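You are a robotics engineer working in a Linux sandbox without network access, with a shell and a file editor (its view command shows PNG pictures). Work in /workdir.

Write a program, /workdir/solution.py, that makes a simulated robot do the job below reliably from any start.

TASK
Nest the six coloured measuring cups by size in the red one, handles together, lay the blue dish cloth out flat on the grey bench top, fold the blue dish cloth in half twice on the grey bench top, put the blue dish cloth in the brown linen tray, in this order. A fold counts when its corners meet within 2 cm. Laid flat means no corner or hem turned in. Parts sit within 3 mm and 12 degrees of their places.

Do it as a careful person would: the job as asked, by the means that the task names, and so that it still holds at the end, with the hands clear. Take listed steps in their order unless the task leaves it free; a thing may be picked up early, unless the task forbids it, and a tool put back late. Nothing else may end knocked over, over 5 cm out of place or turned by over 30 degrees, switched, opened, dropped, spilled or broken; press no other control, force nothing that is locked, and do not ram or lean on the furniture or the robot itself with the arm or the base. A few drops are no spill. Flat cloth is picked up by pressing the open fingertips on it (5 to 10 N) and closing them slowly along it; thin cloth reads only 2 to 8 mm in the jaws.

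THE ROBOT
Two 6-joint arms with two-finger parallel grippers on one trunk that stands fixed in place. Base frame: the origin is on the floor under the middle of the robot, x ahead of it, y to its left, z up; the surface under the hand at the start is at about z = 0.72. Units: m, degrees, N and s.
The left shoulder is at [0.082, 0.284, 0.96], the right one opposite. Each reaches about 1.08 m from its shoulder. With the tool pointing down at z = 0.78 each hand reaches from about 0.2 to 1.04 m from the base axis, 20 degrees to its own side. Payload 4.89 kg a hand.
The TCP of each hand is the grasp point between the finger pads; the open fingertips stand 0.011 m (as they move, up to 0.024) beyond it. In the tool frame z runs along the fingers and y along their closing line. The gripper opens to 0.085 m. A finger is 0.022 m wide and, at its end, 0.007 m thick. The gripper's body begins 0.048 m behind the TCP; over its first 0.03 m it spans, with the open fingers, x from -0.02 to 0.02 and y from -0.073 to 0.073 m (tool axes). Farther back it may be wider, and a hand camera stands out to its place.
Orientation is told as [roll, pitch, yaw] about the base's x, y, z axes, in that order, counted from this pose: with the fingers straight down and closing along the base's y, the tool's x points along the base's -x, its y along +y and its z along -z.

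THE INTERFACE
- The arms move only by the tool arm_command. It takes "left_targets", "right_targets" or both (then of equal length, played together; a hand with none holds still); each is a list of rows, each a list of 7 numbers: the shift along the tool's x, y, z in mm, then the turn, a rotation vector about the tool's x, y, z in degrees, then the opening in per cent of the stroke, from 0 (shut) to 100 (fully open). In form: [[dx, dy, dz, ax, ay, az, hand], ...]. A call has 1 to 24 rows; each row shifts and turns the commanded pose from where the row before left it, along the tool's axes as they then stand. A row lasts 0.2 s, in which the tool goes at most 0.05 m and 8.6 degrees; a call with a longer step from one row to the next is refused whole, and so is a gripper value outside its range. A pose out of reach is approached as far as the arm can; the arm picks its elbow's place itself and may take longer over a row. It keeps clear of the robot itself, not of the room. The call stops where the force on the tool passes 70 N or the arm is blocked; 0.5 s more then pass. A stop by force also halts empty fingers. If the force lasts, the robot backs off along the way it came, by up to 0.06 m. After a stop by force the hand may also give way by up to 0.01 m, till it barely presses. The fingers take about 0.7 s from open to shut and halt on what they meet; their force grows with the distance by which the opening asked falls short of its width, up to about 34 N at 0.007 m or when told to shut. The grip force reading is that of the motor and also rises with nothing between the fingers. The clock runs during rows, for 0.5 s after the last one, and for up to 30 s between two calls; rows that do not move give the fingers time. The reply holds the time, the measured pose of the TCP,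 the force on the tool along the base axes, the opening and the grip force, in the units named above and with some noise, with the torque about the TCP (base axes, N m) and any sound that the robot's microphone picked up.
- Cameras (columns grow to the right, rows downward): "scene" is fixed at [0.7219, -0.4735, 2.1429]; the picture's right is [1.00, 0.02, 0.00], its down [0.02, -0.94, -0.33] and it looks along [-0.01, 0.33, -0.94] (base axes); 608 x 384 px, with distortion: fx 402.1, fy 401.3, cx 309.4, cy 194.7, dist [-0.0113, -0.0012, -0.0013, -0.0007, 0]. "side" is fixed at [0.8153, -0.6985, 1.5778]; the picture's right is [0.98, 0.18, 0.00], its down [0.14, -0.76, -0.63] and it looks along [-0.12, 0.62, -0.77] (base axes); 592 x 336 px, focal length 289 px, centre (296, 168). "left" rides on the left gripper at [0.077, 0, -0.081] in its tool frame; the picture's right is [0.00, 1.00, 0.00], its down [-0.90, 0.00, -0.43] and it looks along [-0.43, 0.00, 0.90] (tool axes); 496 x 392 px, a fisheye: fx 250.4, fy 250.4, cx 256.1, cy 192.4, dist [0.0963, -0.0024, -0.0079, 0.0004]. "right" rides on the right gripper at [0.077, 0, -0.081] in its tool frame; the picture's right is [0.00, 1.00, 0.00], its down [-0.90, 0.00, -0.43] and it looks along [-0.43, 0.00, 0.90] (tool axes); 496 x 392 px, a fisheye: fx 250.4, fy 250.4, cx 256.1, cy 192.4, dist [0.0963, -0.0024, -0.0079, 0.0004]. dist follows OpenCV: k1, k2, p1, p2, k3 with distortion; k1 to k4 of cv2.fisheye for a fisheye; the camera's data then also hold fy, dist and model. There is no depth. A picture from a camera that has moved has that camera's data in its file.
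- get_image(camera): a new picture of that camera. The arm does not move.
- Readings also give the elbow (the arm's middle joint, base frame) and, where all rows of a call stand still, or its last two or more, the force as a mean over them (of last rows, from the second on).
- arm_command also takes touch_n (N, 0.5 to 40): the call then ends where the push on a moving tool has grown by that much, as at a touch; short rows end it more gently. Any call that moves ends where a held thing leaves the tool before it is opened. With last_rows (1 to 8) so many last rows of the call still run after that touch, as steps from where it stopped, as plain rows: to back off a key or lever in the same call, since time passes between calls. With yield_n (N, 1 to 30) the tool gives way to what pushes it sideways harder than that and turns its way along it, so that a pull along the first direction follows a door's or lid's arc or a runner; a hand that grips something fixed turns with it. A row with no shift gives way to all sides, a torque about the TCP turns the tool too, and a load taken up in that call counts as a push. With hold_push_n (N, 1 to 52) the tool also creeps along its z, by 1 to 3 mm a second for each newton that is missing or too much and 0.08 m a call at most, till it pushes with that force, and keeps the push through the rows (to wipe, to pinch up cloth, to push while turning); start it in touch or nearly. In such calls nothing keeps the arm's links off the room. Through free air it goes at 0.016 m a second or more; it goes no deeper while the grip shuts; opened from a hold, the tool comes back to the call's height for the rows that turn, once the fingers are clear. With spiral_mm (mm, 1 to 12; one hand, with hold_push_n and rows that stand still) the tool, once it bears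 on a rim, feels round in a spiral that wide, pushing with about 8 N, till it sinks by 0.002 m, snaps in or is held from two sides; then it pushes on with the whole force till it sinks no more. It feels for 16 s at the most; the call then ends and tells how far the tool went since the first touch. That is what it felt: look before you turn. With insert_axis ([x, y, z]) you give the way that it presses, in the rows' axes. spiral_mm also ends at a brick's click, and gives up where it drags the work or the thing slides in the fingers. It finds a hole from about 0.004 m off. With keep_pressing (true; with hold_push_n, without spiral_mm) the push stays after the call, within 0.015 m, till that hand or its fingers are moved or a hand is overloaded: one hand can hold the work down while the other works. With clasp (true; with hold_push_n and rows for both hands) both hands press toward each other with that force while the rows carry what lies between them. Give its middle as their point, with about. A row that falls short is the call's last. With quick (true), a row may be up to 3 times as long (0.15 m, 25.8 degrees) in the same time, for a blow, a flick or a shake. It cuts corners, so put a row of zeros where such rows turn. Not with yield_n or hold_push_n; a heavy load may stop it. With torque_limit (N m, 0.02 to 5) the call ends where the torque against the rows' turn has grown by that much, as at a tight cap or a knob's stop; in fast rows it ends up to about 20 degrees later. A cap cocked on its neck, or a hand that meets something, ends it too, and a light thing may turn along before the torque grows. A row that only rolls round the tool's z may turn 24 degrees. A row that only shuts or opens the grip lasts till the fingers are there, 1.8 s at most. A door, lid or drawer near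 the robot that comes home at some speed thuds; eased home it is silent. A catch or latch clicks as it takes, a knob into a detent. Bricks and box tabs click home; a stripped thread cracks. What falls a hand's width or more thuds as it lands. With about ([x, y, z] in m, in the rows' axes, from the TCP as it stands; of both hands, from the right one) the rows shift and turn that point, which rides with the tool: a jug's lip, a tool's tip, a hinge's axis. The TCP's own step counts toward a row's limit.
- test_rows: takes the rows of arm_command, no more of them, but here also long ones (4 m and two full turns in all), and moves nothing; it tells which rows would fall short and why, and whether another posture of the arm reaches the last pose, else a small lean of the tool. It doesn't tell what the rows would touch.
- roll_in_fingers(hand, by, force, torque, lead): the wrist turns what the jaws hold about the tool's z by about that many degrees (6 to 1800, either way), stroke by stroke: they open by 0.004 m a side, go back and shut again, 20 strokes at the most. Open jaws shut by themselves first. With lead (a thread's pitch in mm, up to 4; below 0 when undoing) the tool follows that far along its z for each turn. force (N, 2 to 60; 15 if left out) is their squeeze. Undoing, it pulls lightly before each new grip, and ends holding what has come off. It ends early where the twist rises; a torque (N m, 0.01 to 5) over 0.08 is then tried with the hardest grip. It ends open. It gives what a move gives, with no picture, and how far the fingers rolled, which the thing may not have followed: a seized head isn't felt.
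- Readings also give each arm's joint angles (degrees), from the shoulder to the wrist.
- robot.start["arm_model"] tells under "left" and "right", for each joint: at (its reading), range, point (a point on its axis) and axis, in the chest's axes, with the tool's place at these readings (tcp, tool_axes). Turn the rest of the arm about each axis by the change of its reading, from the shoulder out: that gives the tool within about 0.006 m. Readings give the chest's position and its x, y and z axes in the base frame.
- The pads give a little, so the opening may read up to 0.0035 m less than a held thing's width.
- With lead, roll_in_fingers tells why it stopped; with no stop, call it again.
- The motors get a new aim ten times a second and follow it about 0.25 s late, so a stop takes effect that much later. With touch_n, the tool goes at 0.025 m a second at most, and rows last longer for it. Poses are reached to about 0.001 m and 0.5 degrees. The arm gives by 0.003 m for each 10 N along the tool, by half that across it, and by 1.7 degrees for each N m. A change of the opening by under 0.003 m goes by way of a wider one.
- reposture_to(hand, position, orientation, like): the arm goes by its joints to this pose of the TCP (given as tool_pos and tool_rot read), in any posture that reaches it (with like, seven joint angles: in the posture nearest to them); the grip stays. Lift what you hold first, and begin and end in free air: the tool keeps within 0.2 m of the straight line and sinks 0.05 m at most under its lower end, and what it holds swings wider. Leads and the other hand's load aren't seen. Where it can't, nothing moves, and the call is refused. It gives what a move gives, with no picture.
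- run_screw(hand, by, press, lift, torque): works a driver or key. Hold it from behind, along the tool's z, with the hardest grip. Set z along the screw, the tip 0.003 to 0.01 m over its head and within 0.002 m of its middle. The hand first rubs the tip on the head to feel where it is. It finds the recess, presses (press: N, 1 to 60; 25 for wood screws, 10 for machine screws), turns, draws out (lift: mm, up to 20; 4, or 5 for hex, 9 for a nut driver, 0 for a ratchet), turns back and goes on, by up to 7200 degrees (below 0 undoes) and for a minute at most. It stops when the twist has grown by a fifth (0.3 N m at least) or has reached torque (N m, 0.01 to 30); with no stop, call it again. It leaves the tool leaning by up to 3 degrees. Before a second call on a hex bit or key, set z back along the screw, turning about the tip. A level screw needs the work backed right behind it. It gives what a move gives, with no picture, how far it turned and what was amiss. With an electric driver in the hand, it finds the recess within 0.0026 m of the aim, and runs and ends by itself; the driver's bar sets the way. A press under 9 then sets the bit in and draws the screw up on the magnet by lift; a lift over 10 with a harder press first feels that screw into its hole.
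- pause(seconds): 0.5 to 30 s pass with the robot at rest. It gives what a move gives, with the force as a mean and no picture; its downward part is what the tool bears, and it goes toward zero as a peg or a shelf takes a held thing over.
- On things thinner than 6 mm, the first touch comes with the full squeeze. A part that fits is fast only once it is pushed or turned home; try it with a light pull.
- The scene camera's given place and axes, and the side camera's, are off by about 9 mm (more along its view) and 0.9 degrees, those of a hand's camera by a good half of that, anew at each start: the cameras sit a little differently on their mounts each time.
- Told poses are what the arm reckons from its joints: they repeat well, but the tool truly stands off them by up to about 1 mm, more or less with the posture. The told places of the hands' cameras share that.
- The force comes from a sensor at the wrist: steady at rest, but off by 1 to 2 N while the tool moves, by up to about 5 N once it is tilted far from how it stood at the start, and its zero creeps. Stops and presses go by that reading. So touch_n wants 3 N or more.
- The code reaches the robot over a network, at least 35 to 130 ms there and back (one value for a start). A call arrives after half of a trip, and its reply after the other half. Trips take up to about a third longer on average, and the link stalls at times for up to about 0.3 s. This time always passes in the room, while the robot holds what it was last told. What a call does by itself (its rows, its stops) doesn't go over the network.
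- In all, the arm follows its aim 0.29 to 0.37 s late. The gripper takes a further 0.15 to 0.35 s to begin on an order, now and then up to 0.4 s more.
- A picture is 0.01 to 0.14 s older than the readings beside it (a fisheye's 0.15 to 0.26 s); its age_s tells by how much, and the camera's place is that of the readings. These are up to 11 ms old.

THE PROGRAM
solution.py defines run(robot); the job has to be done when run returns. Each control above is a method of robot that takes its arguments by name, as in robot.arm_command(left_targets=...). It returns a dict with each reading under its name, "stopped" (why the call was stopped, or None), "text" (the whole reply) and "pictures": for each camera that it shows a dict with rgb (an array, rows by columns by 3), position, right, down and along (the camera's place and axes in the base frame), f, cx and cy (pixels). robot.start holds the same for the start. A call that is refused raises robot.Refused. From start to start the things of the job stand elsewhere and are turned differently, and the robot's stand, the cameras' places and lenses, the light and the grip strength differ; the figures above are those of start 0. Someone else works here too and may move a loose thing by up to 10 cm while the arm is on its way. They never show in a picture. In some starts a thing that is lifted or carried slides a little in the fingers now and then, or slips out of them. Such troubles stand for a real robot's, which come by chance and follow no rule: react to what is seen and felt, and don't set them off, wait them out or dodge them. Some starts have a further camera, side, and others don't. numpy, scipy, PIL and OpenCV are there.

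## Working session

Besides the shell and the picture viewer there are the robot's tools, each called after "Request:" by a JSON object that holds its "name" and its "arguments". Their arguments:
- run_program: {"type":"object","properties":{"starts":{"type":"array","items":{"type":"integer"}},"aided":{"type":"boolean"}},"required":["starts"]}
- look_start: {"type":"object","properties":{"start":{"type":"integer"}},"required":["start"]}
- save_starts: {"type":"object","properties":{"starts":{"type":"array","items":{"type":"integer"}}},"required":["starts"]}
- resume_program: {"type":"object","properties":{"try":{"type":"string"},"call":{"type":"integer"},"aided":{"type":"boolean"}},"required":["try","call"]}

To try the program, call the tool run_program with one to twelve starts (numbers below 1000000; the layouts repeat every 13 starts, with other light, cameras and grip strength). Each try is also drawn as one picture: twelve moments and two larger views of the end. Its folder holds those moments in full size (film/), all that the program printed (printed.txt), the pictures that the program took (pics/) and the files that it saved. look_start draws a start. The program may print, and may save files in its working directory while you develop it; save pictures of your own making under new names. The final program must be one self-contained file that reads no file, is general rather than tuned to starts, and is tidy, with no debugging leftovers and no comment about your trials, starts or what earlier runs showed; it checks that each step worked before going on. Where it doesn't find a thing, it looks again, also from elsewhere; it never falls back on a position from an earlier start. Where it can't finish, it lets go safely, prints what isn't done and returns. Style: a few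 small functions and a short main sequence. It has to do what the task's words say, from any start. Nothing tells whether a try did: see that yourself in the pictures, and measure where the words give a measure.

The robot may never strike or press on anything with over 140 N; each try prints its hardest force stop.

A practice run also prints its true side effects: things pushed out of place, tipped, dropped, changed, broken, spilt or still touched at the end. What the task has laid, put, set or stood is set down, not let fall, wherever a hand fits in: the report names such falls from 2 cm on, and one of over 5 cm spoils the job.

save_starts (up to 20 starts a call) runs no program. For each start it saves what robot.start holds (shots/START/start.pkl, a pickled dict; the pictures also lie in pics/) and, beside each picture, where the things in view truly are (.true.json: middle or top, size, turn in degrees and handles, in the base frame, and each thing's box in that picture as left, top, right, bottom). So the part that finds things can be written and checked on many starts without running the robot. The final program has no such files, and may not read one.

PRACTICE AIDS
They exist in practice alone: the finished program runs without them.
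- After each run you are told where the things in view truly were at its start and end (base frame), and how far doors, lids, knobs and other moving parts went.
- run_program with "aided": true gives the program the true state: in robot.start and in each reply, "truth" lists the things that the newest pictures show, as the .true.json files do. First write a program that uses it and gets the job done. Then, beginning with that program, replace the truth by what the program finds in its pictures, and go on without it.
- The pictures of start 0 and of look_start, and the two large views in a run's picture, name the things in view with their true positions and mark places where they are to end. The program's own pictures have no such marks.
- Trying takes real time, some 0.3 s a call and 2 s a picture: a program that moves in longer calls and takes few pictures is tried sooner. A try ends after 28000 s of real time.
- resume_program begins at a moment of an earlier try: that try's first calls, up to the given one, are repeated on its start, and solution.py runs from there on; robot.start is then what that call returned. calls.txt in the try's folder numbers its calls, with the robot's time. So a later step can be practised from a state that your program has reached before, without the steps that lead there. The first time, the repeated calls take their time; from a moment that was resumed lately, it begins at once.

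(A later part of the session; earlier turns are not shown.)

```bash
cd /workdir; cat src/cloth_do.py
```

```text
# A pinch: where the fingers meet, the way from the outer to the inner finger, the gap to start from and, for a
# pinch that closes along a hem, the way that the cloth lies. A hold is two pinches with the cloth's length between.
Grip = namedtuple("Grip", "pos inward gap body")
Hold = namedtuple("Hold", "grips length worth hem")
ALONG, OUT, IN = 0, 1, -1              # two hands close along their line, or across it with the cameras out or in
CORNER_GAP, HEM_GAP = 0.05, 0.044
P = dict(a=0.012, b=0.012, gap=0.042, force=7, rows=8, taut=0.015, wider=0.004, rforce=6, inset=0.029, gap1=0.05, gap2=0.083, force2=12)


def tip_pose(place, rot, gap):
    """The TCP's position with the fingertips' lowest edge at a place."""
    return place + 0.011 * abs(rot[2, 0]) * UP - tip_reach(gap) * rot[:, 2]


def reached(hand, place, rot, gap):
    """The waypoint that has the fingertips at a place, leaning forward as far as the arm needs."""
    for angle in range(0, 61, 2):
        tilted = turn([0, 1, 0], -angle) @ rot
        if stretch(hand, tip_pose(place, tilted, gap), tilted) < FULL_STRETCH:
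            break
    return tip_pose(place, tilted, gap), tilted, gap


def pair(middle, yaw, span, facing, lean=0.0, gap=0.0, splay=18):
    """A waypoint for each hand, with the fingertips that far apart on a line across the heading yaw."""
    ahead, side = heading(yaw), heading(yaw + 90)
    splay = np.clip((0.22 - span) * 155, 0, splay) * abs(facing)
    return {h: reached(h, middle + OUTWARD[h] * span / 2 * side,
                       turn(side, -lean) @ turn(ahead, -OUTWARD[h] * splay) @ down(yaw - 90 * OUTWARD[h] * facing), gap)
            for h in HANDS}


def swing(start, yaw, end, span, facing, lean=0.0, gap=0.0):
    """The waypoints that take a pair from start, where it is turned by yaw, to end, where it is square to the bench."""
    return [pair(start + (end - start) * t, yaw * (1 - t), span, facing, lean * t * t, gap)
            for t in np.linspace(0, 1, 3 + int(abs(yaw) / 12))]


def together(points, hands=HANDS):
    return {h: [p[h] for p in points] for h in hands}


def holding(rig):
    return [h for h in HANDS if rig.gap[h] < 0.001 and rig.width(h) > 0.0006]


def carry(rig, points, step, hands=HANDS):
    """Takes the cloth through these waypoints; tells whether the hands still have it."""
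    return not rig.move(together(points, hands), step=step) and holding(rig) == list(hands)


def let_go(rig):
    """Opens the fingers and takes both hands up."""
    rig.move({h: [(None, None, HEM_GAP), *STILL, (rig.pos(h) + 0.09 * UP, None, None)] for h in HANDS}, step=0.03)


def corner_grip(corner, hem):
    along, body = corner.hems[hem], corner.hems[1 - hem]
    return Grip(corner.pos + (P['a'] + P['gap']) * along + P['b'] * body, along, P['gap'], body)


def edge_grip(place, inward):
    return Grip(place + P['inset'] * inward, inward, HEM_GAP, None)


def start_of(grip):
    """Where a pinch begins: a corner is drawn in towards the inner finger, which stays in place."""
    return grip.pos - grip.inward * grip.gap / 2 * (grip.body is not None)


def corner_holds(corners):
    """Holds on two corners that are the ends of one hem."""
    for (a, b), hem in itertools.product(itertools.combinations(corners, 2), (0, 1)):
        way, span = unit(b.pos - a.pos), np.linalg.norm(b.pos - a.pos)
        if (0.27 < span < SIDE + 0.015 and min(a.hems[hem] @ way, -b.hems[hem] @ way) > 0.8
                and a.hems[1 - hem] @ b.hems[1 - hem] > 0.5 and (a.kind == b.kind) == (hem == 0)):
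            yield Hold((corner_grip(a, hem), corner_grip(b, hem)), SIDE - 2 * (P['a'] + P['gap']) + P['taut'],
                       4 + 10 * (min(a.fit, 0.95) + min(b.fit, 0.95) - 1.9) + 25 * min(span - 0.315, 0), None)


def hem_holds(top, corners):
    """Holds on a corner and on a place farther along one of its hems."""
    for corner, hem in itertools.product(corners, (0, 1)):
        first = edge_grip(corner.pos + (P['inset'] - 0.015) * corner.hems[hem], corner.hems[1 - hem])
        for length, spot in trace_hem(top, corner, hem):
            yield Hold((first, edge_grip(spot.pos, spot.hems[1 - hem])), min(length - 0.02, 0.28),
                       1.2 + 6 * np.linalg.norm(spot.pos - corner.pos) + 14 * min(corner.fit - 0.95, 0), hem)


def tip_holds(top, corners):
    """Holds on two places where the outline sticks out."""
    tips = [(edge_grip(place, inward), 1.05 - bluntness) for place, inward, bluntness in find_tips(top)]
    tips += [(edge_grip(c.pos, unit(c.hems.sum(axis=0))), c.fit) for c in corners]
    for (a, first), (b, second) in itertools.combinations(tips, 2):
        span = np.linalg.norm(a.pos - b.pos)
        yield Hold((a, b), 0.28, (first + second) / 2 + 3 * min(span, 0.24) - 4 * max(span - SIDE, 0), None)


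def pinch_axes(hand, grip, yaw, bench):
    """The tool axes near a yaw with which a hand can make this pinch, the most upright first."""
    rot = down(yaw + wrap(2 * (bearing(grip.inward) + 90 - yaw)) / 2)
    for lean in (0, 8, -8, 16, -16, 24, -24):
        tilted = turn(grip.inward, lean) @ rot
        pos = tip_pose(start_of(grip), tilted, grip.gap)
        if reaches(hand, pos + 0.04 * UP, tilted) and bench.room(pos, tilted, grip.gap) > 0:
            yield abs(lean), (pos, tilted, grip.gap)


def plan_pinches(grips, yaw, facing, bench):
    """The poses from which both hands make their pinches, or None if they can't."""
    options = [list(pinch_axes(h, grips[h], yaw - 60 * OUTWARD[h] * facing, bench)) for h in HANDS]
    for left, right in sorted(itertools.product(*options), key=lambda both: both[0][0] + both[1][0]):
        poses = {"left": left[1], "right": right[1]}
        if room_between(poses) > 0.004:
            return poses


Plan = namedtuple("Plan", "hold grips poses middle yaw span facing away")


def choose_plan(holds, bench, missed=(), last_hem=None, flip=False):
    """The most promising hold that the arms can take, rather not on the last hem or where pinches have missed."""
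    ways = []
    for hold in holds:
        for left, right in itertools.permutations(hold.grips):
            yaw = wrap(bearing(left.pos - right.pos) - 90)
            behind = (left.inward + right.inward if left.body is None else left.body) @ heading(yaw) < 0
            again = (sum(np.linalg.norm(grip.pos - place) < 0.025 for grip in hold.grips for place in missed)
                     + (hold.hem is not None and hold.hem == last_hem))
            if abs(yaw) < 110 and np.linalg.norm(left.pos - right.pos) > 0.12 and not (flip and behind):
                ways.append((hold.worth + 0.3 * behind - abs(yaw) / 500 - 0.4 * again, hold, left, right, yaw, behind))
    for _, hold, left, right, yaw, behind in sorted(ways, key=lambda way: -way[0]):
        grips, facing = {"left": left, "right": right}, OUT if left.body is None else ALONG
        middle, span = (left.pos + right.pos) / 2, min(np.linalg.norm(left.pos - right.pos), hold.length)
        poses = plan_pinches(grips, yaw, facing, bench)
        if poses and all(room_between(lifted) > 0 and all(reaches(h, *lifted[h][:2]) for h in HANDS)
                         for lifted in swing(middle + 0.18 * UP, yaw, bench.at(middle[0], 0.3), span, facing)):
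            return Plan(hold, grips, poses, middle, yaw, span, facing, behind or facing == OUT)


def come_down(rig, poses):
    """Brings the open fingertips from above to just over these poses."""
    high = {h: (pos + 0.12 * UP, leaned(h, pos + 0.12 * UP, rot), gap) for h, (pos, rot, gap) in poses.items()}
    rig.move(together([high, *[{h: (pos + z * UP, rot, gap) for h, (pos, rot, gap) in poses.items()} for z in (0.04, 0.006)]], poses))


def pinch(rig, shifts, force=7):
    """Presses the open fingertips on the cloth and closes them, shifting each hand that far; tells whether all caught it."""
    n = P['rows']
    rig.move({h: STILL * 3 + [(rig.pos(h) + shift * np.clip((i - 1) / n, 0, 1), None, rig.gap[h] * max(1 - i / n, 0))
                              for i in range(1, n + 2)] + STILL * 2 for h, shift in shifts.items()}, hold_push_n=force)
    say('pinch', {h: (rig.width(h), round(rig.pos(h)[2], 4)) for h in shifts}, rig.now['time_s'], rig.now['stopped'])
    REC['w'] = [rig.width(h) for h in HANDS]
    if holding(rig) == list(shifts):
        pressed = {h: [(rig.pos(h) + 0.004 * UP, None, None)] for h in shifts}
        rig.move({h: [(rig.pos(h) + 0.05 * UP, None, None)] + STILL for h in shifts}, step=0.02)
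        REC['w2'] = [rig.width(h) for h in HANDS]
        if holding(rig) == list(shifts):
            return True
        rig.move(pressed)
    return False


def turn_in(rig, middle, yaw, facing, gap):
    """Takes both hands high over a place, and turns them there like a pair with that yaw."""
    over = middle + 0.2 * UP
    rig.move(together(swing(over, yaw, over + 0.05 * UP, 0.3, facing, gap=gap)[::-1]))


def pull_taut(rig, span, most):
    """Parts the hands until the cloth between them is taut; gives their distance."""
    if span < most - 0.005:
        before = rig.pos("left")[1] - rig.pos("right")[1]
        stopped = rig.move({h: [(rig.pos(h) + [0, OUTWARD[h] * (most - span) / 2, 0], None, None)] for h in HANDS},
                           step=0.003, touch_n=3)
        span += rig.pos("left")[1] - rig.pos("right")[1] - before - 0.012 * bool(stopped)
        say('taut', span, stopped)
    return span


def spread_open(rig):
    """Opens the pinches while pressing lightly, so that the outer fingers smooth the corners out."""
    gap, side = P['gap'] + P['wider'], unit(level(rig.pos("left") - rig.pos("right")))
    rig.move({h: STILL * 2 + [(rig.pos(h) + side * OUTWARD[h] * gap / 2 * min((i - 1) / 6, 1), None, gap * min(i / 6, 1))
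                              for i in range(1, 8)] for h in HANDS}, hold_push_n=P['rforce'])
    rig.move({h: [(rig.pos(h) + 0.09 * UP, None, None)] for h in HANDS})


def laying_path(plan, edge):
    """The x and height of the hands on the way from where the cloth hangs free to where it lies."""
    if plan.facing != ALONG:
        return [(edge + 0.08, 0.42), (edge - 0.05, 0.42), (edge - 0.05, 0.25), (edge + 0.12, 0.13), (edge + 0.39, 0.02)]
    if plan.away:
        far = max(edge + 0.335, 0.84)
        return [(edge + 0.05, 0.37), (edge - 0.04, 0.36), (edge - 0.04, 0.27), (edge + 0.12, 0.19), (far - 0.06, 0.05), (far, 0.006)]
    near = max(edge + 0.03, 0.5)
    return [(near + 0.38, 0.37), (near + 0.38, 0.34), (near + 0.08, 0.08), (near, 0.006)]


def haul(rig, bench):
    """Lets the cloth hang from the hand that has it, draws it out along the lane and lets it go."""
    for _ in range(3):
        if hands := holding(rig):
            rig.move({h: [(rig.pos(h) + 0.1 * UP, None, None)] + ([] if h in hands else [(PARK[h], down(), HEM_GAP)]) for h in HANDS})
            span = np.linalg.norm(rig.pos("left") - rig.pos("right")) * (len(hands) - 1)
            path = ((0.06, 0.46), (0.2, 0.2), (0.46, 0.02))
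            if carry(rig, [pair(bench.at(bench.edge + x, height), 0, span, OUT) for x, height in path], 0.04, hands):
                break
    let_go(rig)


def lay(rig, bench, plan):
    """Spans the pinched cloth between the hands, lets it hang and lays it along the lane; tells whether they kept it."""
    aside = (0.28 - plan.hold.length) / 2 * plan.facing * (1 if plan.grips["left"] is plan.hold.grips[0] else -1)
    path = [bench.at(*point) + [0, aside, 0] for point in laying_path(plan, bench.edge)]
    if not carry(rig, swing(plan.middle + 0.18 * UP, plan.yaw, path[0], plan.span - 0.005, plan.facing), 0.04):
        return False
    span = pull_taut(rig, plan.span - 0.005, plan.hold.length)
    return holding(rig) == list(HANDS) and carry(rig, [pair(point, 0, span, plan.facing) for point in path[1:]], 0.035)


def open_further(rig, bench, plan):
    """Carries out a plan; gives the places where pinches missed and those where the cloth was let go."""
    turn_in(rig, plan.middle, plan.yaw, plan.facing, HEM_GAP)
    come_down(rig, plan.poses)
    if pinch(rig, {h: grip.pos - start_of(grip) for h, grip in plan.grips.items()}) and not lay(rig, bench, plan):
        haul(rig, bench)
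        return [], []
    missed = [grip.pos for h, grip in plan.grips.items() if h not in holding(rig)]
    released = [level(rig.pos(h) + 0.024 * rig.rot(h)[:, 2]) + BENCH_Z * UP for h in HANDS if not missed]
    REC['done'] = not missed
    spread_open(rig) if plan.facing == ALONG else let_go(rig)
    return missed, released


def fetch(rig, bench, top, missed):
    """Takes the cloth with one hand, by a tip or else by its middle, and hauls it into the lane; gives where that missed."""
    middle = top.body[np.linalg.norm(top.body - top.body.mean(axis=0), axis=1).argmin()]
    grips = [edge_grip(place, inward) for place, inward, _ in find_tips(top)] + [Grip(middle, heading(yaw), 0.07, None) for yaw in (0, 90)]
    grips.sort(key=lambda grip: sum(np.linalg.norm(grip.pos - place) < 0.025 for place in missed))
    for grip, hand in itertools.product(grips, HANDS[::-1]):
        for _, pose in pinch_axes(hand, grip, -60 * OUTWARD[hand], bench):
            rig.move({h: [(PARK[h], down(), HEM_GAP)] for h in HANDS})
            come_down(rig, {hand: pose})
            caught = pinch(rig, {hand: np.zeros(3)})
            say('FETCH', hand, grip.pos, caught)
            haul(rig, bench)
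            return [] if caught else [grip.pos]
    raise Stuck("the cloth lies where no hand gets at it")


def open_ring(top, corners):
    """The four corners, in their order round the cloth, if it lies about open; else None."""
    if len(corners) >= 4 and top.area > 0.935 * SIDE ** 2:
        middle = np.mean([corner.pos for corner in corners[:4]], axis=0)
        ring = sorted(corners[:4], key=lambda corner: bearing(corner.pos - middle))
        if shortest_side(ring)[0] > SIDE - 0.036:
            return ring


def shortest_side(ring):
    return min(((np.linalg.norm(a.pos - b.pos), a, b) for a, b in zip(ring, ring[1:] + ring)), key=lambda side: side[0])


def sweep(rig, bench, corner):
    """Brushes outward just over a corner with shut fingers, which turns back a tip that lies curled on top."""
    inward, hand = unit(corner.hems.sum(axis=0)), HANDS[int(corner.pos[1] < bench.lane)]
    for _, (pos, rot, gap) in pinch_axes(hand, Grip(corner.pos, inward, 0.0, None), -45 * OUTWARD[hand], bench):
        rig.move({h: [(PARK[h], down(), None)] for h in HANDS})
        come_down(rig, {hand: (pos + 0.045 * inward, rot, gap)})
        rig.move({hand: [(pos + 0.045 * inward + 0.002 * UP, None, None), (pos + 0.002 * UP, None, None)]}, step=0.006)
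        rig.move({hand: STILL * 5}, hold_push_n=5)
        return let_go(rig)


def smooth(rig, bench, length, a, b):
    """Presses on two corners and draws them apart, which takes the waves out of the hem between them."""
    grips = []
    for corner, way in ((a, unit(b.pos - a.pos)), (b, unit(a.pos - b.pos))):
        body = corner.hems[np.abs(corner.hems @ way).argmin()]
        grips.append(Grip(corner.pos + 0.018 * way + 0.016 * body, way, 0.0, body))
    if plan := choose_plan([Hold(grips, 0.3, 0, None)], bench):
        turn_in(rig, plan.middle, plan.yaw, ALONG, 0.0)
        come_down(rig, plan.poses)
        rig.move({h: STILL * 4 + [(rig.pos(h) - (SIDE + 0.008 - length) / 2 * grip.inward, None, None)] + STILL
                  for h, grip in plan.grips.items()}, step=0.003, hold_push_n=5)
        say('smooth', length, rig.force('left'), rig.force('right'))
        let_go(rig)
        turn_in(rig, plan.middle, 0, ALONG, HEM_GAP)


def touch_up(rig, bench, ring):
    """Looks closely at the corners, sweeps their tips and smooths short hems; gives the corners as last seen, or None."""
    for attempt in range(4):
        ring = [closer_corner(rig.look(HANDS[int(c.pos[1] < bench.lane)], c.pos + 0.02 * c.hems.sum(axis=0), 0.25), c) for c in ring]
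        closed(rig, ring)
        if None in ring:
            return None
        curled = [corner for corner in ring if corner.fit < 0.5]
        if attempt == 3 or (attempt if curled else shortest_side(ring)[0] > SIDE - 0.009):
            return ring
        for corner in curled:
            sweep(rig, bench, corner)
        if not curled:
            smooth(rig, bench, *shortest_side(ring))


def lay_flat(rig, bench):
    """Hangs and lays the cloth, by ever better holds, till it lies flat; gives its corners."""
    missed, released, hem = [], [], None
    for _ in range(20):
        top = see_cloth(rig, bench, bench.at(bench.edge + 0.22))
        corners, tucked, plan = find_corners(top), [], None
        record(rig, top, corners)
        if ring := open_ring(top, corners):
            shown(top, corners, None, 'open')
            if ring := touch_up(rig, bench, ring):
                tucked = [corner.pos for corner in ring if corner.fit < 0.5]
                if not tucked and shortest_side(ring)[0] > SIDE - 0.015:
                    return ring
            top = see_cloth(rig, bench, top.body.mean(axis=0))
            corners = find_corners(top)
        # A hem that has just been let go of may lie rolled over, and its fold then looks like the hem itself.
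        corners = [c._replace(fit=c.fit - 0.05 * any(np.linalg.norm(c.pos - p) < 0.1 for p in released)) for c in corners]
        holds = list(hem_holds(top, corners))
        if tucked:                     # a tip under the cloth can be swept once the cloth is turned over
            plan = choose_plan([h for h in holds if all(np.linalg.norm(g.pos - tucked[0]) > 0.25 for g in h.grips)], bench, flip=True)
        plan = plan or choose_plan([*corner_holds(corners), *holds, *tip_holds(top, corners)], bench, missed, hem)
        shown(top, corners, plan, 'p')
        failed, released = open_further(rig, bench, plan) if plan else (fetch(rig, bench, top, missed), [])
        plan and recorded(plan)
        missed, hem = (missed + failed, hem) if failed else ([], plan and plan.hold.hem)
    raise Stuck("the cloth isn't laid flat")
```

Request:
{"name": "run_program", "arguments": {"starts": [150,151,152,153,154,155,156,157,158,159,160,161], "aided": true}}

```text
start 150: the program ran to its end; ended at 635 s after 261 calls; force stops 0; side effects: none; picture: runs/029_start150/film.png
truly, at the start (base frame, m): orange nesting cup middle [0.677, 0.392, 0.76], turned -90.0 degrees; yellow nesting cup middle [0.452, 0.46, 0.76], turned 100.0 degrees; green nesting cup middle [0.812, 0.194, 0.738], turned -33.0 degrees; blue nesting cup middle [0.573, 0.386, 0.76], turned -90.0 degrees; purple nesting cup middle [0.515, 0.234, 0.748], turned 96.0 degrees; blue dish cloth middle [0.659, -0.074, 0.746], its own corners [[0.61, -0.081, 0.721], [0.637, -0.179, 0.721], [0.691, -0.15, 0.721], [0.715, 0.044, 0.721]], 20% lying open; grey bench top top [0.739, 0.01, 0.72], turned -90.0 degrees; linen tray top [0.712, -0.358, 0.725], turned -105.0 degrees; brown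 linen tray middle [0.712, -0.358, 0.735], turned -105.0 degrees; red nesting cup middle [0.625, 0.295, 0.76], turned 90.0 degrees; drying board middle [0.594, 0.345, 0.726], turned -90.0 degrees
truly, at the end (base frame, m): orange nesting cup middle [0.626, 0.296, 0.764], turned 90.0 degrees; yellow nesting cup middle [0.626, 0.299, 0.768], turned 90.0 degrees; green nesting cup middle [0.625, 0.302, 0.772], turned 90.0 degrees; blue nesting cup middle [0.625, 0.304, 0.776], turned 90.0 degrees; purple nesting cup middle [0.626, 0.307, 0.78], turned 90.0 degrees; blue dish cloth middle [0.718, -0.36, 0.733], its own corners [[0.773, -0.467, 0.727], [0.75, -0.447, 0.731], [0.753, -0.459, 0.728], [0.767, -0.456, 0.728]], 26% lying open; grey bench top top [0.739, 0.01, 0.72], turned -90.0 degrees; linen tray top [0.712, -0.358, 0.725], turned -105.0 degrees; drying board middle [0.594, 0.345, 0.726], turned -90.0 degrees; red nesting cup middle [0.625, 0.295, 0.76], turned 90.0 degrees; brown linen tray middle [0.712, -0.358, 0.735], turned -105.0 degrees
truly, parts that move: door lever turns from 0 (shut) to 40 (open) degrees: -0 at the start, -0 to -0 on the way, -0 at the end

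start 151: the program ran to its end; ended at 584 s after 248 calls; force stops 0; side effects: none; picture: runs/029_start151/film.png
truly, at the start (base frame, m): orange nesting cup middle [0.727, 0.342, 0.76], turned -90.0 degrees; yellow nesting cup middle [0.509, 0.376, 0.76], turned -108.0 degrees; green nesting cup middle [0.874, 0.315, 0.748], turned -17.0 degrees; blue nesting cup middle [0.623, 0.336, 0.76], turned -90.0 degrees; purple nesting cup middle [0.552, 0.186, 0.76], turned 148.0 degrees; blue dish cloth middle [0.712, -0.09, 0.744], its own corners [[0.659, -0.12, 0.721], [0.708, -0.211, 0.721], [0.734, -0.145, 0.721], [0.715, 0.06, 0.721]], 23% lying open; grey bench top top [0.789, -0.04, 0.72], turned -90.0 degrees; linen tray top [0.728, -0.39, 0.725], turned -75.0 degrees; red nesting cup middle [0.675, 0.245, 0.76], turned 90.0 degrees; drying board middle [0.644, 0.295, 0.726], turned -90.0 degrees; brown linen tray middle [0.728, -0.39, 0.735], turned -75.0 degrees
truly, at the end (base frame, m): orange nesting cup middle [0.675, 0.247, 0.764], turned 90.0 degrees; yellow nesting cup middle [0.675, 0.249, 0.768], turned 90.0 degrees; green nesting cup middle [0.673, 0.251, 0.772], turned 93.0 degrees; blue nesting cup middle [0.674, 0.253, 0.776], turned 91.0 degrees; purple nesting cup middle [0.675, 0.257, 0.78], turned 91.0 degrees; blue dish cloth middle [0.748, -0.384, 0.731], its own corners [[0.848, -0.432, 0.742], [0.848, -0.433, 0.733], [0.851, -0.445, 0.726], [0.828, -0.445, 0.735]], 26% lying open; grey bench top top [0.789, -0.04, 0.72], turned -90.0 degrees; linen tray top [0.728, -0.39, 0.725], turned -75.0 degrees; drying board middle [0.644, 0.295, 0.726], turned -90.0 degrees; red nesting cup middle [0.675, 0.245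, 0.76], turned 90.0 degrees; brown linen tray middle [0.728, -0.39, 0.735], turned -75.0 degrees

start 152: the program ran to its end; ended at 566 s after 270 calls; force stops 0; side effects: none; picture: runs/029_start152/film.png
truly, at the start (base frame, m): orange nesting cup middle [0.761, 0.472, 0.75], turned 44.0 degrees; yellow nesting cup middle [0.505, 0.433, 0.76], turned 84.0 degrees; green nesting cup middle [0.873, 0.241, 0.748], turned 22.0 degrees; blue nesting cup middle [0.623, 0.336, 0.76], turned -90.0 degrees; purple nesting cup middle [0.53, 0.255, 0.76], turned 104.0 degrees; blue dish cloth middle [0.726, -0.073, 0.745], its own corners [[0.673, -0.088, 0.721], [0.732, -0.165, 0.721], [0.756, -0.129, 0.721], [0.743, 0.065, 0.721]], 21% lying open; grey bench top top [0.789, -0.04, 0.72], turned -90.0 degrees; linen tray top [0.648, -0.357, 0.725], turned -79.0 degrees; drying board middle [0.644, 0.295, 0.726], turned -90.0 degrees; red nesting cup middle [0.675, 0.245, 0.76], turned 90.0 degrees; brown linen tray middle [0.648, -0.357, 0.735], turned -79.0 degrees
truly, at the end (base frame, m): orange nesting cup middle [0.676, 0.247, 0.764], turned 90.0 degrees; yellow nesting cup middle [0.676, 0.249, 0.768], turned 90.0 degrees; green nesting cup middle [0.676, 0.249, 0.772], turned 90.0 degrees; blue nesting cup middle [0.676, 0.251, 0.776], turned 90.0 degrees; purple nesting cup middle [0.677, 0.254, 0.78], turned 89.0 degrees; blue dish cloth middle [0.669, -0.349, 0.733], its own corners [[0.755, -0.359, 0.736], [0.758, -0.405, 0.726], [0.736, -0.435, 0.73], [0.749, -0.343, 0.728]], 25% lying open; grey bench top top [0.789, -0.04, 0.72], turned -90.0 degrees; linen tray top [0.648, -0.357, 0.725], turned -79.0 degrees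; drying board middle [0.644, 0.295, 0.726], turned -90.0 degrees; red nesting cup middle [0.675, 0.245, 0.76], turned 90.0 degrees; brown linen tray middle [0.648, -0.357, 0.735], turned -79.0 degrees; door lever middle [0.339, 0.772, 1.021], turned to -0.0 degrees (shut 0.0, open 40.0)
truly, parts that move: door lever turns from 0 (shut) to 40 (open) degrees: -0 at the start, -0 to -0 on the way, -0 at the end

start 153: the program ran to its end; ended at 637 s after 295 calls; force stops 0; side effects: none; picture: runs/029_start153/film.png
truly, at the start (base frame, m): orange nesting cup middle [0.85, 0.412, 0.76], turned 28.0 degrees; yellow nesting cup middle [0.583, 0.335, 0.76], turned 100.0 degrees; green nesting cup middle [0.971, 0.198, 0.745], turned 11.0 degrees; blue nesting cup middle [0.723, 0.336, 0.76], turned -90.0 degrees; purple nesting cup middle [0.683, 0.182, 0.76], turned -98.0 degrees; blue dish cloth middle [0.744, -0.044, 0.744], its own corners [[0.686, -0.055, 0.721], [0.726, -0.14, 0.721], [0.78, -0.11, 0.721], [0.755, 0.093, 0.731]], 20% lying open; grey bench top top [0.889, -0.04, 0.72], turned -90.0 degrees; linen tray top [0.796, -0.427, 0.725], turned -70.0 degrees; red nesting cup middle [0.775, 0.245, 0.76], turned 90.0 degrees; drying board middle [0.744, 0.295, 0.726], turned -90.0 degrees; brown linen tray middle [0.796, -0.427, 0.735], turned -70.0 degrees
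truly, at the end (base frame, m): orange nesting cup middle [0.775, 0.25, 0.764], turned 90.0 degrees; yellow nesting cup middle [0.775, 0.253, 0.768], turned 90.0 degrees; green nesting cup middle [0.775, 0.255, 0.772], turned 90.0 degrees; blue nesting cup middle [0.775, 0.256, 0.776], turned 90.0 degrees; purple nesting cup middle [0.775, 0.259, 0.78], turned 90.0 degrees; blue dish cloth middle [0.808, -0.417, 0.732], its own corners [[0.896, -0.48, 0.729], [0.907, -0.468, 0.726], [0.915, -0.458, 0.728], [0.895, -0.478, 0.726]], 26% lying open; grey bench top top [0.889, -0.04, 0.72], turned -90.0 degrees; linen tray top [0.796, -0.427, 0.725], turned -70.0 degrees; drying board middle [0.744, 0.295, 0.726], turned -90.0 degrees; red nesting cup middle [0.775, 0.247, 0.76], turned 90.0 degrees; brown linen tray middle [0.796, -0.427, 0.735], turned -70.0 degrees
truly, parts that move: door lever turns from 0 (shut) to 40 (open) degrees: -0 at the start, -0 to -0 on the way, -0 at the end

start 154: the program ran to its end; ended at 585 s after 253 calls; force stops 0; side effects: none; picture: runs/029_start154/film.png
truly, at the start (base frame, m): orange nesting cup middle [0.85, 0.443, 0.756], turned -9.0 degrees; yellow nesting cup middle [0.588, 0.375, 0.76], turned 86.0 degrees; green nesting cup middle [0.863, 0.166, 0.76], turned -91.0 degrees; blue nesting cup middle [0.716, 0.415, 0.76], turned 83.0 degrees; purple nesting cup middle [0.624, 0.184, 0.76], turned -179.0 degrees; blue dish cloth middle [0.716, -0.066, 0.742], its own corners [[0.662, -0.059, 0.721], [0.678, -0.152, 0.721], [0.703, -0.136, 0.722], [0.819, 0.02, 0.721]], 22% lying open; grey bench top top [0.889, -0.04, 0.72], turned -90.0 degrees; linen tray top [0.87, -0.423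, 0.725], turned -121.0 degrees; drying board middle [0.744, 0.295, 0.726], turned -90.0 degrees; red nesting cup middle [0.775, 0.245, 0.76], turned 90.0 degrees
truly, at the end (base frame, m): orange nesting cup middle [0.776, 0.247, 0.764], turned 89.0 degrees; yellow nesting cup middle [0.776, 0.25, 0.768], turned 89.0 degrees; green nesting cup middle [0.776, 0.251, 0.772], turned 89.0 degrees; blue nesting cup middle [0.776, 0.253, 0.776], turned 90.0 degrees; purple nesting cup middle [0.775, 0.255, 0.78], turned 91.0 degrees; blue dish cloth middle [0.888, -0.432, 0.731], its own corners [[0.912, -0.544, 0.726], [0.912, -0.522, 0.734], [0.919, -0.544, 0.734], [0.917, -0.543, 0.727]], 26% lying open; grey bench top top [0.889, -0.04, 0.72], turned -90.0 degrees; linen tray top [0.87, -0.423, 0.725], turned -121.0 degrees; drying board middle [0.744, 0.295, 0.726], turned -90.0 degrees; door lever middle [0.439, 0.772, 1.021], turned to -0.0 degrees (shut 0.0, open 40.0); red nesting cup middle [0.775, 0.245, 0.76], turned 90.0 degrees; brown linen tray middle [0.87, -0.423, 0.735], turned -121.0 degrees
truly, parts that move: door lever turns from 0 (shut) to 40 (open) degrees: -0 at the start, -0 to -0 on the way, -0 at the end

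start 155: the program ran to its end; ended at 586 s after 257 calls; force stops 0; side effects: none; picture: runs/029_start155/film.png
truly, at the start (base frame, m): orange nesting cup middle [0.727, 0.342, 0.76], turned -90.0 degrees; yellow nesting cup middle [0.491, 0.425, 0.76], turned 95.0 degrees; green nesting cup middle [0.876, 0.231, 0.738], turned -14.0 degrees; blue nesting cup middle [0.623, 0.336, 0.76], turned -90.0 degrees; purple nesting cup middle [0.511, 0.265, 0.76], turned 161.0 degrees; blue dish cloth middle [0.609, -0.072, 0.744], its own corners [[0.556, -0.075, 0.721], [0.601, -0.155, 0.721], [0.615, -0.127, 0.721], [0.649, 0.063, 0.721]], 22% lying open; grey bench top top [0.789, -0.04, 0.72], turned -90.0 degrees; linen tray top [0.727, -0.394, 0.725], turned -124.0 degrees; drying board middle [0.644, 0.295, 0.726], turned -90.0 degrees; red nesting cup middle [0.675, 0.245, 0.76], turned 90.0 degrees; brown linen tray middle [0.727, -0.394, 0.735], turned -124.0 degrees
truly, at the end (base frame, m): orange nesting cup middle [0.675, 0.248, 0.764], turned 90.0 degrees; yellow nesting cup middle [0.675, 0.249, 0.768], turned 90.0 degrees; green nesting cup middle [0.675, 0.252, 0.772], turned 90.0 degrees; blue nesting cup middle [0.675, 0.254, 0.776], turned 90.0 degrees; purple nesting cup middle [0.675, 0.257, 0.78], turned 90.0 degrees; blue dish cloth middle [0.658, -0.032, 0.723], its own corners [[0.532, -0.217, 0.721], [0.816, -0.18, 0.721], [0.792, 0.153, 0.724], [0.487, 0.109, 0.721]], 89% lying open; grey bench top top [0.789, -0.04, 0.72], turned -90.0 degrees; linen tray top [0.727, -0.394, 0.725], turned -124.0 degrees; drying board middle [0.644, 0.295, 0.726], turned -90.0 degrees; red nesting cup middle [0.675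, 0.245, 0.76], turned 90.0 degrees

start 156: the program ran to its end; ended at 905 s after 396 calls; force stops 0; side effects: none; picture: runs/029_start156/film.png
truly, at the start (base frame, m): orange nesting cup middle [0.797, 0.457, 0.748], turned 177.0 degrees; yellow nesting cup middle [0.599, 0.431, 0.758], turned -48.0 degrees; green nesting cup middle [0.904, 0.325, 0.76], turned 19.0 degrees; blue nesting cup middle [0.723, 0.336, 0.76], turned -90.0 degrees; purple nesting cup middle [0.671, 0.255, 0.76], turned 90.0 degrees; blue dish cloth middle [0.705, -0.099, 0.743], its own corners [[0.649, -0.088, 0.721], [0.642, -0.199, 0.721], [0.696, -0.16, 0.721], [0.766, 0.028, 0.721]], 22% lying open; grey bench top top [0.889, -0.04, 0.72], turned -90.0 degrees; linen tray top [0.818, -0.374, 0.725], turned -75.0 degrees; drying board middle [0.744, 0.295, 0.726], turned -90.0 degrees; red nesting cup middle [0.775, 0.245, 0.76], turned 90.0 degrees; door lever middle [0.439, 0.772, 1.021], turned to -0.0 degrees (shut 0.0, open 40.0)
truly, at the end (base frame, m): orange nesting cup middle [0.776, 0.248, 0.764], turned 90.0 degrees; yellow nesting cup middle [0.775, 0.251, 0.768], turned 90.0 degrees; green nesting cup middle [0.776, 0.253, 0.772], turned 90.0 degrees; blue nesting cup middle [0.775, 0.255, 0.776], turned 90.0 degrees; purple nesting cup middle [0.775, 0.257, 0.78], turned 90.0 degrees; blue dish cloth middle [0.832, -0.376, 0.735], its own corners [[0.918, -0.449, 0.733], [0.925, -0.433, 0.726], [0.903, -0.459, 0.729], [0.903, -0.442, 0.731]], 24% lying open; grey bench top top [0.889, -0.04, 0.72], turned -90.0 degrees; linen tray top [0.818, -0.374, 0.725], turned -75.0 degrees; drying board middle [0.744, 0.295, 0.726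], turned -90.0 degrees; door lever middle [0.439, 0.772, 1.021], turned to -0.0 degrees (shut 0.0, open 40.0); red nesting cup middle [0.775, 0.246, 0.76], turned 90.0 degrees; brown linen tray middle [0.818, -0.374, 0.735], turned -75.0 degrees
truly, parts that move: door lever turns from 0 (shut) to 40 (open) degrees: -0 at the start, -0 to -0 on the way, -0 at the end

start 157: the program ran to its end; ended at 656 s after 284 calls; force stops 0; side effects: none; picture: runs/029_start157/film.png
truly, at the start (base frame, m): orange nesting cup middle [0.764, 0.463, 0.75], turned 46.0 degrees; yellow nesting cup middle [0.519, 0.34, 0.76], turned -90.0 degrees; green nesting cup middle [0.827, 0.186, 0.76], turned -31.0 degrees; blue nesting cup middle [0.623, 0.336, 0.76], turned -90.0 degrees; purple nesting cup middle [0.571, 0.255, 0.76], turned 90.0 degrees; blue dish cloth middle [0.612, -0.096, 0.741], its own corners [[0.55, -0.092, 0.721], [0.564, -0.186, 0.721], [0.636, -0.17, 0.721], [0.697, 0.012, 0.721]], 22% lying open; grey bench top top [0.789, -0.04, 0.72], turned -90.0 degrees; linen tray top [0.718, -0.419, 0.725], turned -90.0 degrees; drying board middle [0.644, 0.295, 0.726], turned -90.0 degrees; red nesting cup middle [0.675, 0.245, 0.76], turned 90.0 degrees
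truly, at the end (base frame, m): orange nesting cup middle [0.674, 0.247, 0.764], turned 90.0 degrees; yellow nesting cup middle [0.675, 0.249, 0.768], turned 90.0 degrees; green nesting cup middle [0.675, 0.25, 0.772], turned 89.0 degrees; blue nesting cup middle [0.675, 0.251, 0.776], turned 90.0 degrees; purple nesting cup middle [0.674, 0.253, 0.78], turned 90.0 degrees; blue dish cloth middle [0.731, -0.406, 0.731], its own corners [[0.809, -0.482, 0.727], [0.795, -0.491, 0.726], [0.809, -0.492, 0.727], [0.819, -0.472, 0.728]], 26% lying open; grey bench top top [0.789, -0.04, 0.72], turned -90.0 degrees; linen tray top [0.718, -0.419, 0.725], turned -90.0 degrees; drying board middle [0.644, 0.295, 0.726], turned -90.0 degrees; red nesting cup middle [0.675, 0.245, 0.76], turned 90.0 degrees; brown linen tray middle [0.718, -0.419, 0.735], turned -90.0 degrees

start 158: the program ran to its end; ended at 836 s after 330 calls; force stops 0; side effects: none; picture: runs/029_start158/film.png
truly, at the start (base frame, m): orange nesting cup middle [0.727, 0.442, 0.76], turned -90.0 degrees; yellow nesting cup middle [0.491, 0.374, 0.76], turned -71.0 degrees; green nesting cup middle [0.808, 0.251, 0.748], turned 16.0 degrees; blue nesting cup middle [0.623, 0.436, 0.76], turned -90.0 degrees; purple nesting cup middle [0.522, 0.221, 0.748], turned -130.0 degrees; blue dish cloth middle [0.646, -0.014, 0.74], its own corners [[0.592, -0.044, 0.721], [0.643, -0.118, 0.721], [0.68, -0.081, 0.721], [0.668, 0.14, 0.721]], 23% lying open; grey bench top top [0.789, 0.06, 0.72], turned -90.0 degrees; linen tray top [0.749, -0.273, 0.725], turned -67.0 degrees; red nesting cup middle [0.675, 0.345, 0.76], turned 90.0 degrees; drying board middle [0.644, 0.395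, 0.726], turned -90.0 degrees; brown linen tray middle [0.749, -0.273, 0.735], turned -67.0 degrees
truly, at the end (base frame, m): orange nesting cup middle [0.676, 0.351, 0.764], turned 89.0 degrees; yellow nesting cup middle [0.676, 0.353, 0.768], turned 89.0 degrees; green nesting cup middle [0.676, 0.355, 0.772], turned 89.0 degrees; blue nesting cup middle [0.676, 0.357, 0.776], turned 89.0 degrees; purple nesting cup middle [0.677, 0.36, 0.78], turned 89.0 degrees; blue dish cloth middle [0.775, -0.221, 0.744], its own corners [[0.83, -0.288, 0.726], [0.82, -0.083, 0.737], [0.758, -0.098, 0.721], [0.838, -0.253, 0.726]], 26% lying open; grey bench top top [0.789, 0.06, 0.72], turned -90.0 degrees; linen tray top [0.749, -0.273, 0.725], turned -67.0 degrees; red nesting cup middle [0.676, 0.349, 0.76], turned 89.0 degrees; drying board middle [0.646, 0.399, 0.726], turned -91.0 degrees; brown linen tray middle [0.749, -0.273, 0.735], turned -67.0 degrees

start 159: the program ran to its end; ended at 1344 s after 440 calls; force stops 3, the hardest at 78 N; side effects: nest cup red tipped; linen tray was pushed out of place; picture: runs/029_start159/film.png
truly, at the start (base frame, m): orange nesting cup middle [0.777, 0.392, 0.76], turned -90.0 degrees; yellow nesting cup middle [0.557, 0.446, 0.76], turned 18.0 degrees; green nesting cup middle [0.87, 0.181, 0.748], turned -15.0 degrees; blue nesting cup middle [0.673, 0.386, 0.76], turned -90.0 degrees; purple nesting cup middle [0.605, 0.278, 0.76], turned 2.0 degrees; blue dish cloth middle [0.627, -0.032, 0.74], its own corners [[0.583, -0.053, 0.721], [0.633, -0.136, 0.721], [0.658, -0.094, 0.722], [0.652, 0.131, 0.723]], 24% lying open; grey bench top top [0.839, 0.01, 0.72], turned -90.0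 degrees; linen tray top [0.717, -0.298, 0.725], turned -85.0 degrees; drying board middle [0.694, 0.345, 0.726], turned -90.0 degrees; red nesting cup middle [0.725, 0.295, 0.76], turned 90.0 degrees; brown linen tray middle [0.717, -0.298, 0.735], turned -85.0 degrees
truly, at the end (base frame, m): orange nesting cup middle [1.016, 0.345, 0.75], turned 101.0 degrees; yellow nesting cup middle [1.02, 0.347, 0.748], turned 101.0 degrees; green nesting cup middle [1.024, 0.35, 0.747], turned 101.0 degrees; blue nesting cup middle [1.027, 0.353, 0.745], turned 101.0 degrees; purple nesting cup middle [1.031, 0.356, 0.744], turned 101.0 degrees; blue dish cloth middle [0.821, 0.209, 0.742], its own corners [[0.732, 0.204, 0.723], [0.78, 0.07, 0.735], [0.774, 0.371, 0.745], [0.858, 0.203, 0.725]], 36% lying open; grey bench top top [0.839, 0.01, 0.72], turned -90.0 degrees; linen tray top [0.852, 0.371, 0.737], turned -88.0 degrees; brown linen tray middle [0.853, 0.371, 0.747], turned -88.0 degrees; red nesting cup middle [1.012, 0.343, 0.757], turned 102.0 degrees; drying board middle [0.681, 0.349, 0.726], turned -91.0 degrees
the cloth isn't laid flat

start 160: the program ran to its end; ended at 845 s after 369 calls; force stops 0; side effects: none; picture: runs/029_start160/film.png
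truly, at the start (base frame, m): orange nesting cup middle [0.889, 0.425, 0.76], turned 139.0 degrees; yellow nesting cup middle [0.608, 0.478, 0.747], turned 95.0 degrees; green nesting cup middle [0.946, 0.225, 0.748], turned -94.0 degrees; blue nesting cup middle [0.722, 0.42, 0.76], turned 100.0 degrees; purple nesting cup middle [0.671, 0.255, 0.76], turned 90.0 degrees; blue dish cloth middle [0.816, -0.108, 0.741], its own corners [[0.771, -0.133, 0.721], [0.848, -0.199, 0.721], [0.855, -0.168, 0.724], [0.787, 0.044, 0.721]], 23% lying open; grey bench top top [0.889, -0.04, 0.72], turned -90.0 degrees; linen tray top [0.884, -0.346, 0.725], turned -101.0 degrees; drying board middle [0.744, 0.295, 0.726], turned -90.0 degrees; red nesting cup middle [0.775, 0.245, 0.76], turned 90.0 degrees; door lever middle [0.439, 0.772, 1.021], turned to -0.0 degrees (shut 0.0, open 40.0)
truly, at the end (base frame, m): orange nesting cup middle [0.776, 0.247, 0.764], turned 90.0 degrees; yellow nesting cup middle [0.776, 0.249, 0.768], turned 90.0 degrees; green nesting cup middle [0.776, 0.25, 0.772], turned 89.0 degrees; blue nesting cup middle [0.776, 0.253, 0.776], turned 89.0 degrees; purple nesting cup middle [0.776, 0.256, 0.78], turned 89.0 degrees; blue dish cloth middle [0.937, -0.328, 0.741], its own corners [[1.06, -0.285, 0.724], [0.96, -0.435, 0.734], [0.982, -0.388, 0.742], [0.961, -0.247, 0.721]], 26% lying open; grey bench top top [0.889, -0.04, 0.72], turned -90.0 degrees; linen tray top [0.884, -0.346, 0.725], turned -101.0 degrees; drying board middle [0.744, 0.295, 0.726], turned -90.0 degrees; door lever middle [0.439, 0.772, 1.021], turned to -0.0 degrees (shut 0.0, open 40.0); red nesting cup middle [0.775, 0.245, 0.76], turned 90.0 degrees; brown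 linen tray middle [0.884, -0.346, 0.735], turned -101.0 degrees
truly, parts that move: door lever turns from 0 (shut) to 40 (open) degrees: -0 at the start, -0 to -0 on the way, -0 at the end

start 161: the program ran to its end; ended at 1166 s after 499 calls; force stops 0; side effects: none; picture: runs/029_start161/film.png
truly, at the start (base frame, m): orange nesting cup middle [0.862, 0.414, 0.76], turned 3.0 degrees; yellow nesting cup middle [0.605, 0.402, 0.76], turned -27.0 degrees; green nesting cup middle [0.915, 0.224, 0.76], turned -33.0 degrees; blue nesting cup middle [0.723, 0.336, 0.76], turned -90.0 degrees; purple nesting cup middle [0.615, 0.231, 0.76], turned 102.0 degrees; blue dish cloth middle [0.709, -0.074, 0.743], its own corners [[0.656, -0.065, 0.721], [0.662, -0.158, 0.721], [0.694, -0.155, 0.721], [0.805, 0.047, 0.721]], 23% lying open; grey bench top top [0.889, -0.04, 0.72], turned -90.0 degrees; linen tray top [0.832, -0.434, 0.725], turned -128.0 degrees; red nesting cup middle [0.775, 0.245, 0.76], turned 90.0 degrees; drying board middle [0.744, 0.295, 0.726], turned -90.0 degrees
truly, at the end (base frame, m): orange nesting cup middle [0.776, 0.247, 0.764], turned 90.0 degrees; yellow nesting cup middle [0.776, 0.249, 0.768], turned 90.0 degrees; green nesting cup middle [0.777, 0.251, 0.772], turned 90.0 degrees; blue nesting cup middle [0.776, 0.252, 0.776], turned 90.0 degrees; purple nesting cup middle [0.777, 0.254, 0.78], turned 90.0 degrees; blue dish cloth middle [0.818, -0.047, 0.724], its own corners [[0.926, -0.21, 0.722], [0.906, 0.066, 0.735], [0.668, 0.121, 0.723], [0.669, -0.213, 0.721]], 79% lying open; grey bench top top [0.889, -0.04, 0.72], turned -90.0 degrees; linen tray top [0.832, -0.434, 0.725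], turned -128.0 degrees; red nesting cup middle [0.775, 0.245, 0.76], turned 90.0 degrees; brown linen tray middle [0.832, -0.434, 0.735], turned -128.0 degrees; drying board middle [0.744, 0.295, 0.726], turned -90.0 degrees
truly, parts that move: door lever turns from 0 (shut) to 40 (open) degrees: -0 at the start, -0 to -0 on the way, -0 at the end
the cloth isn't laid flat
```

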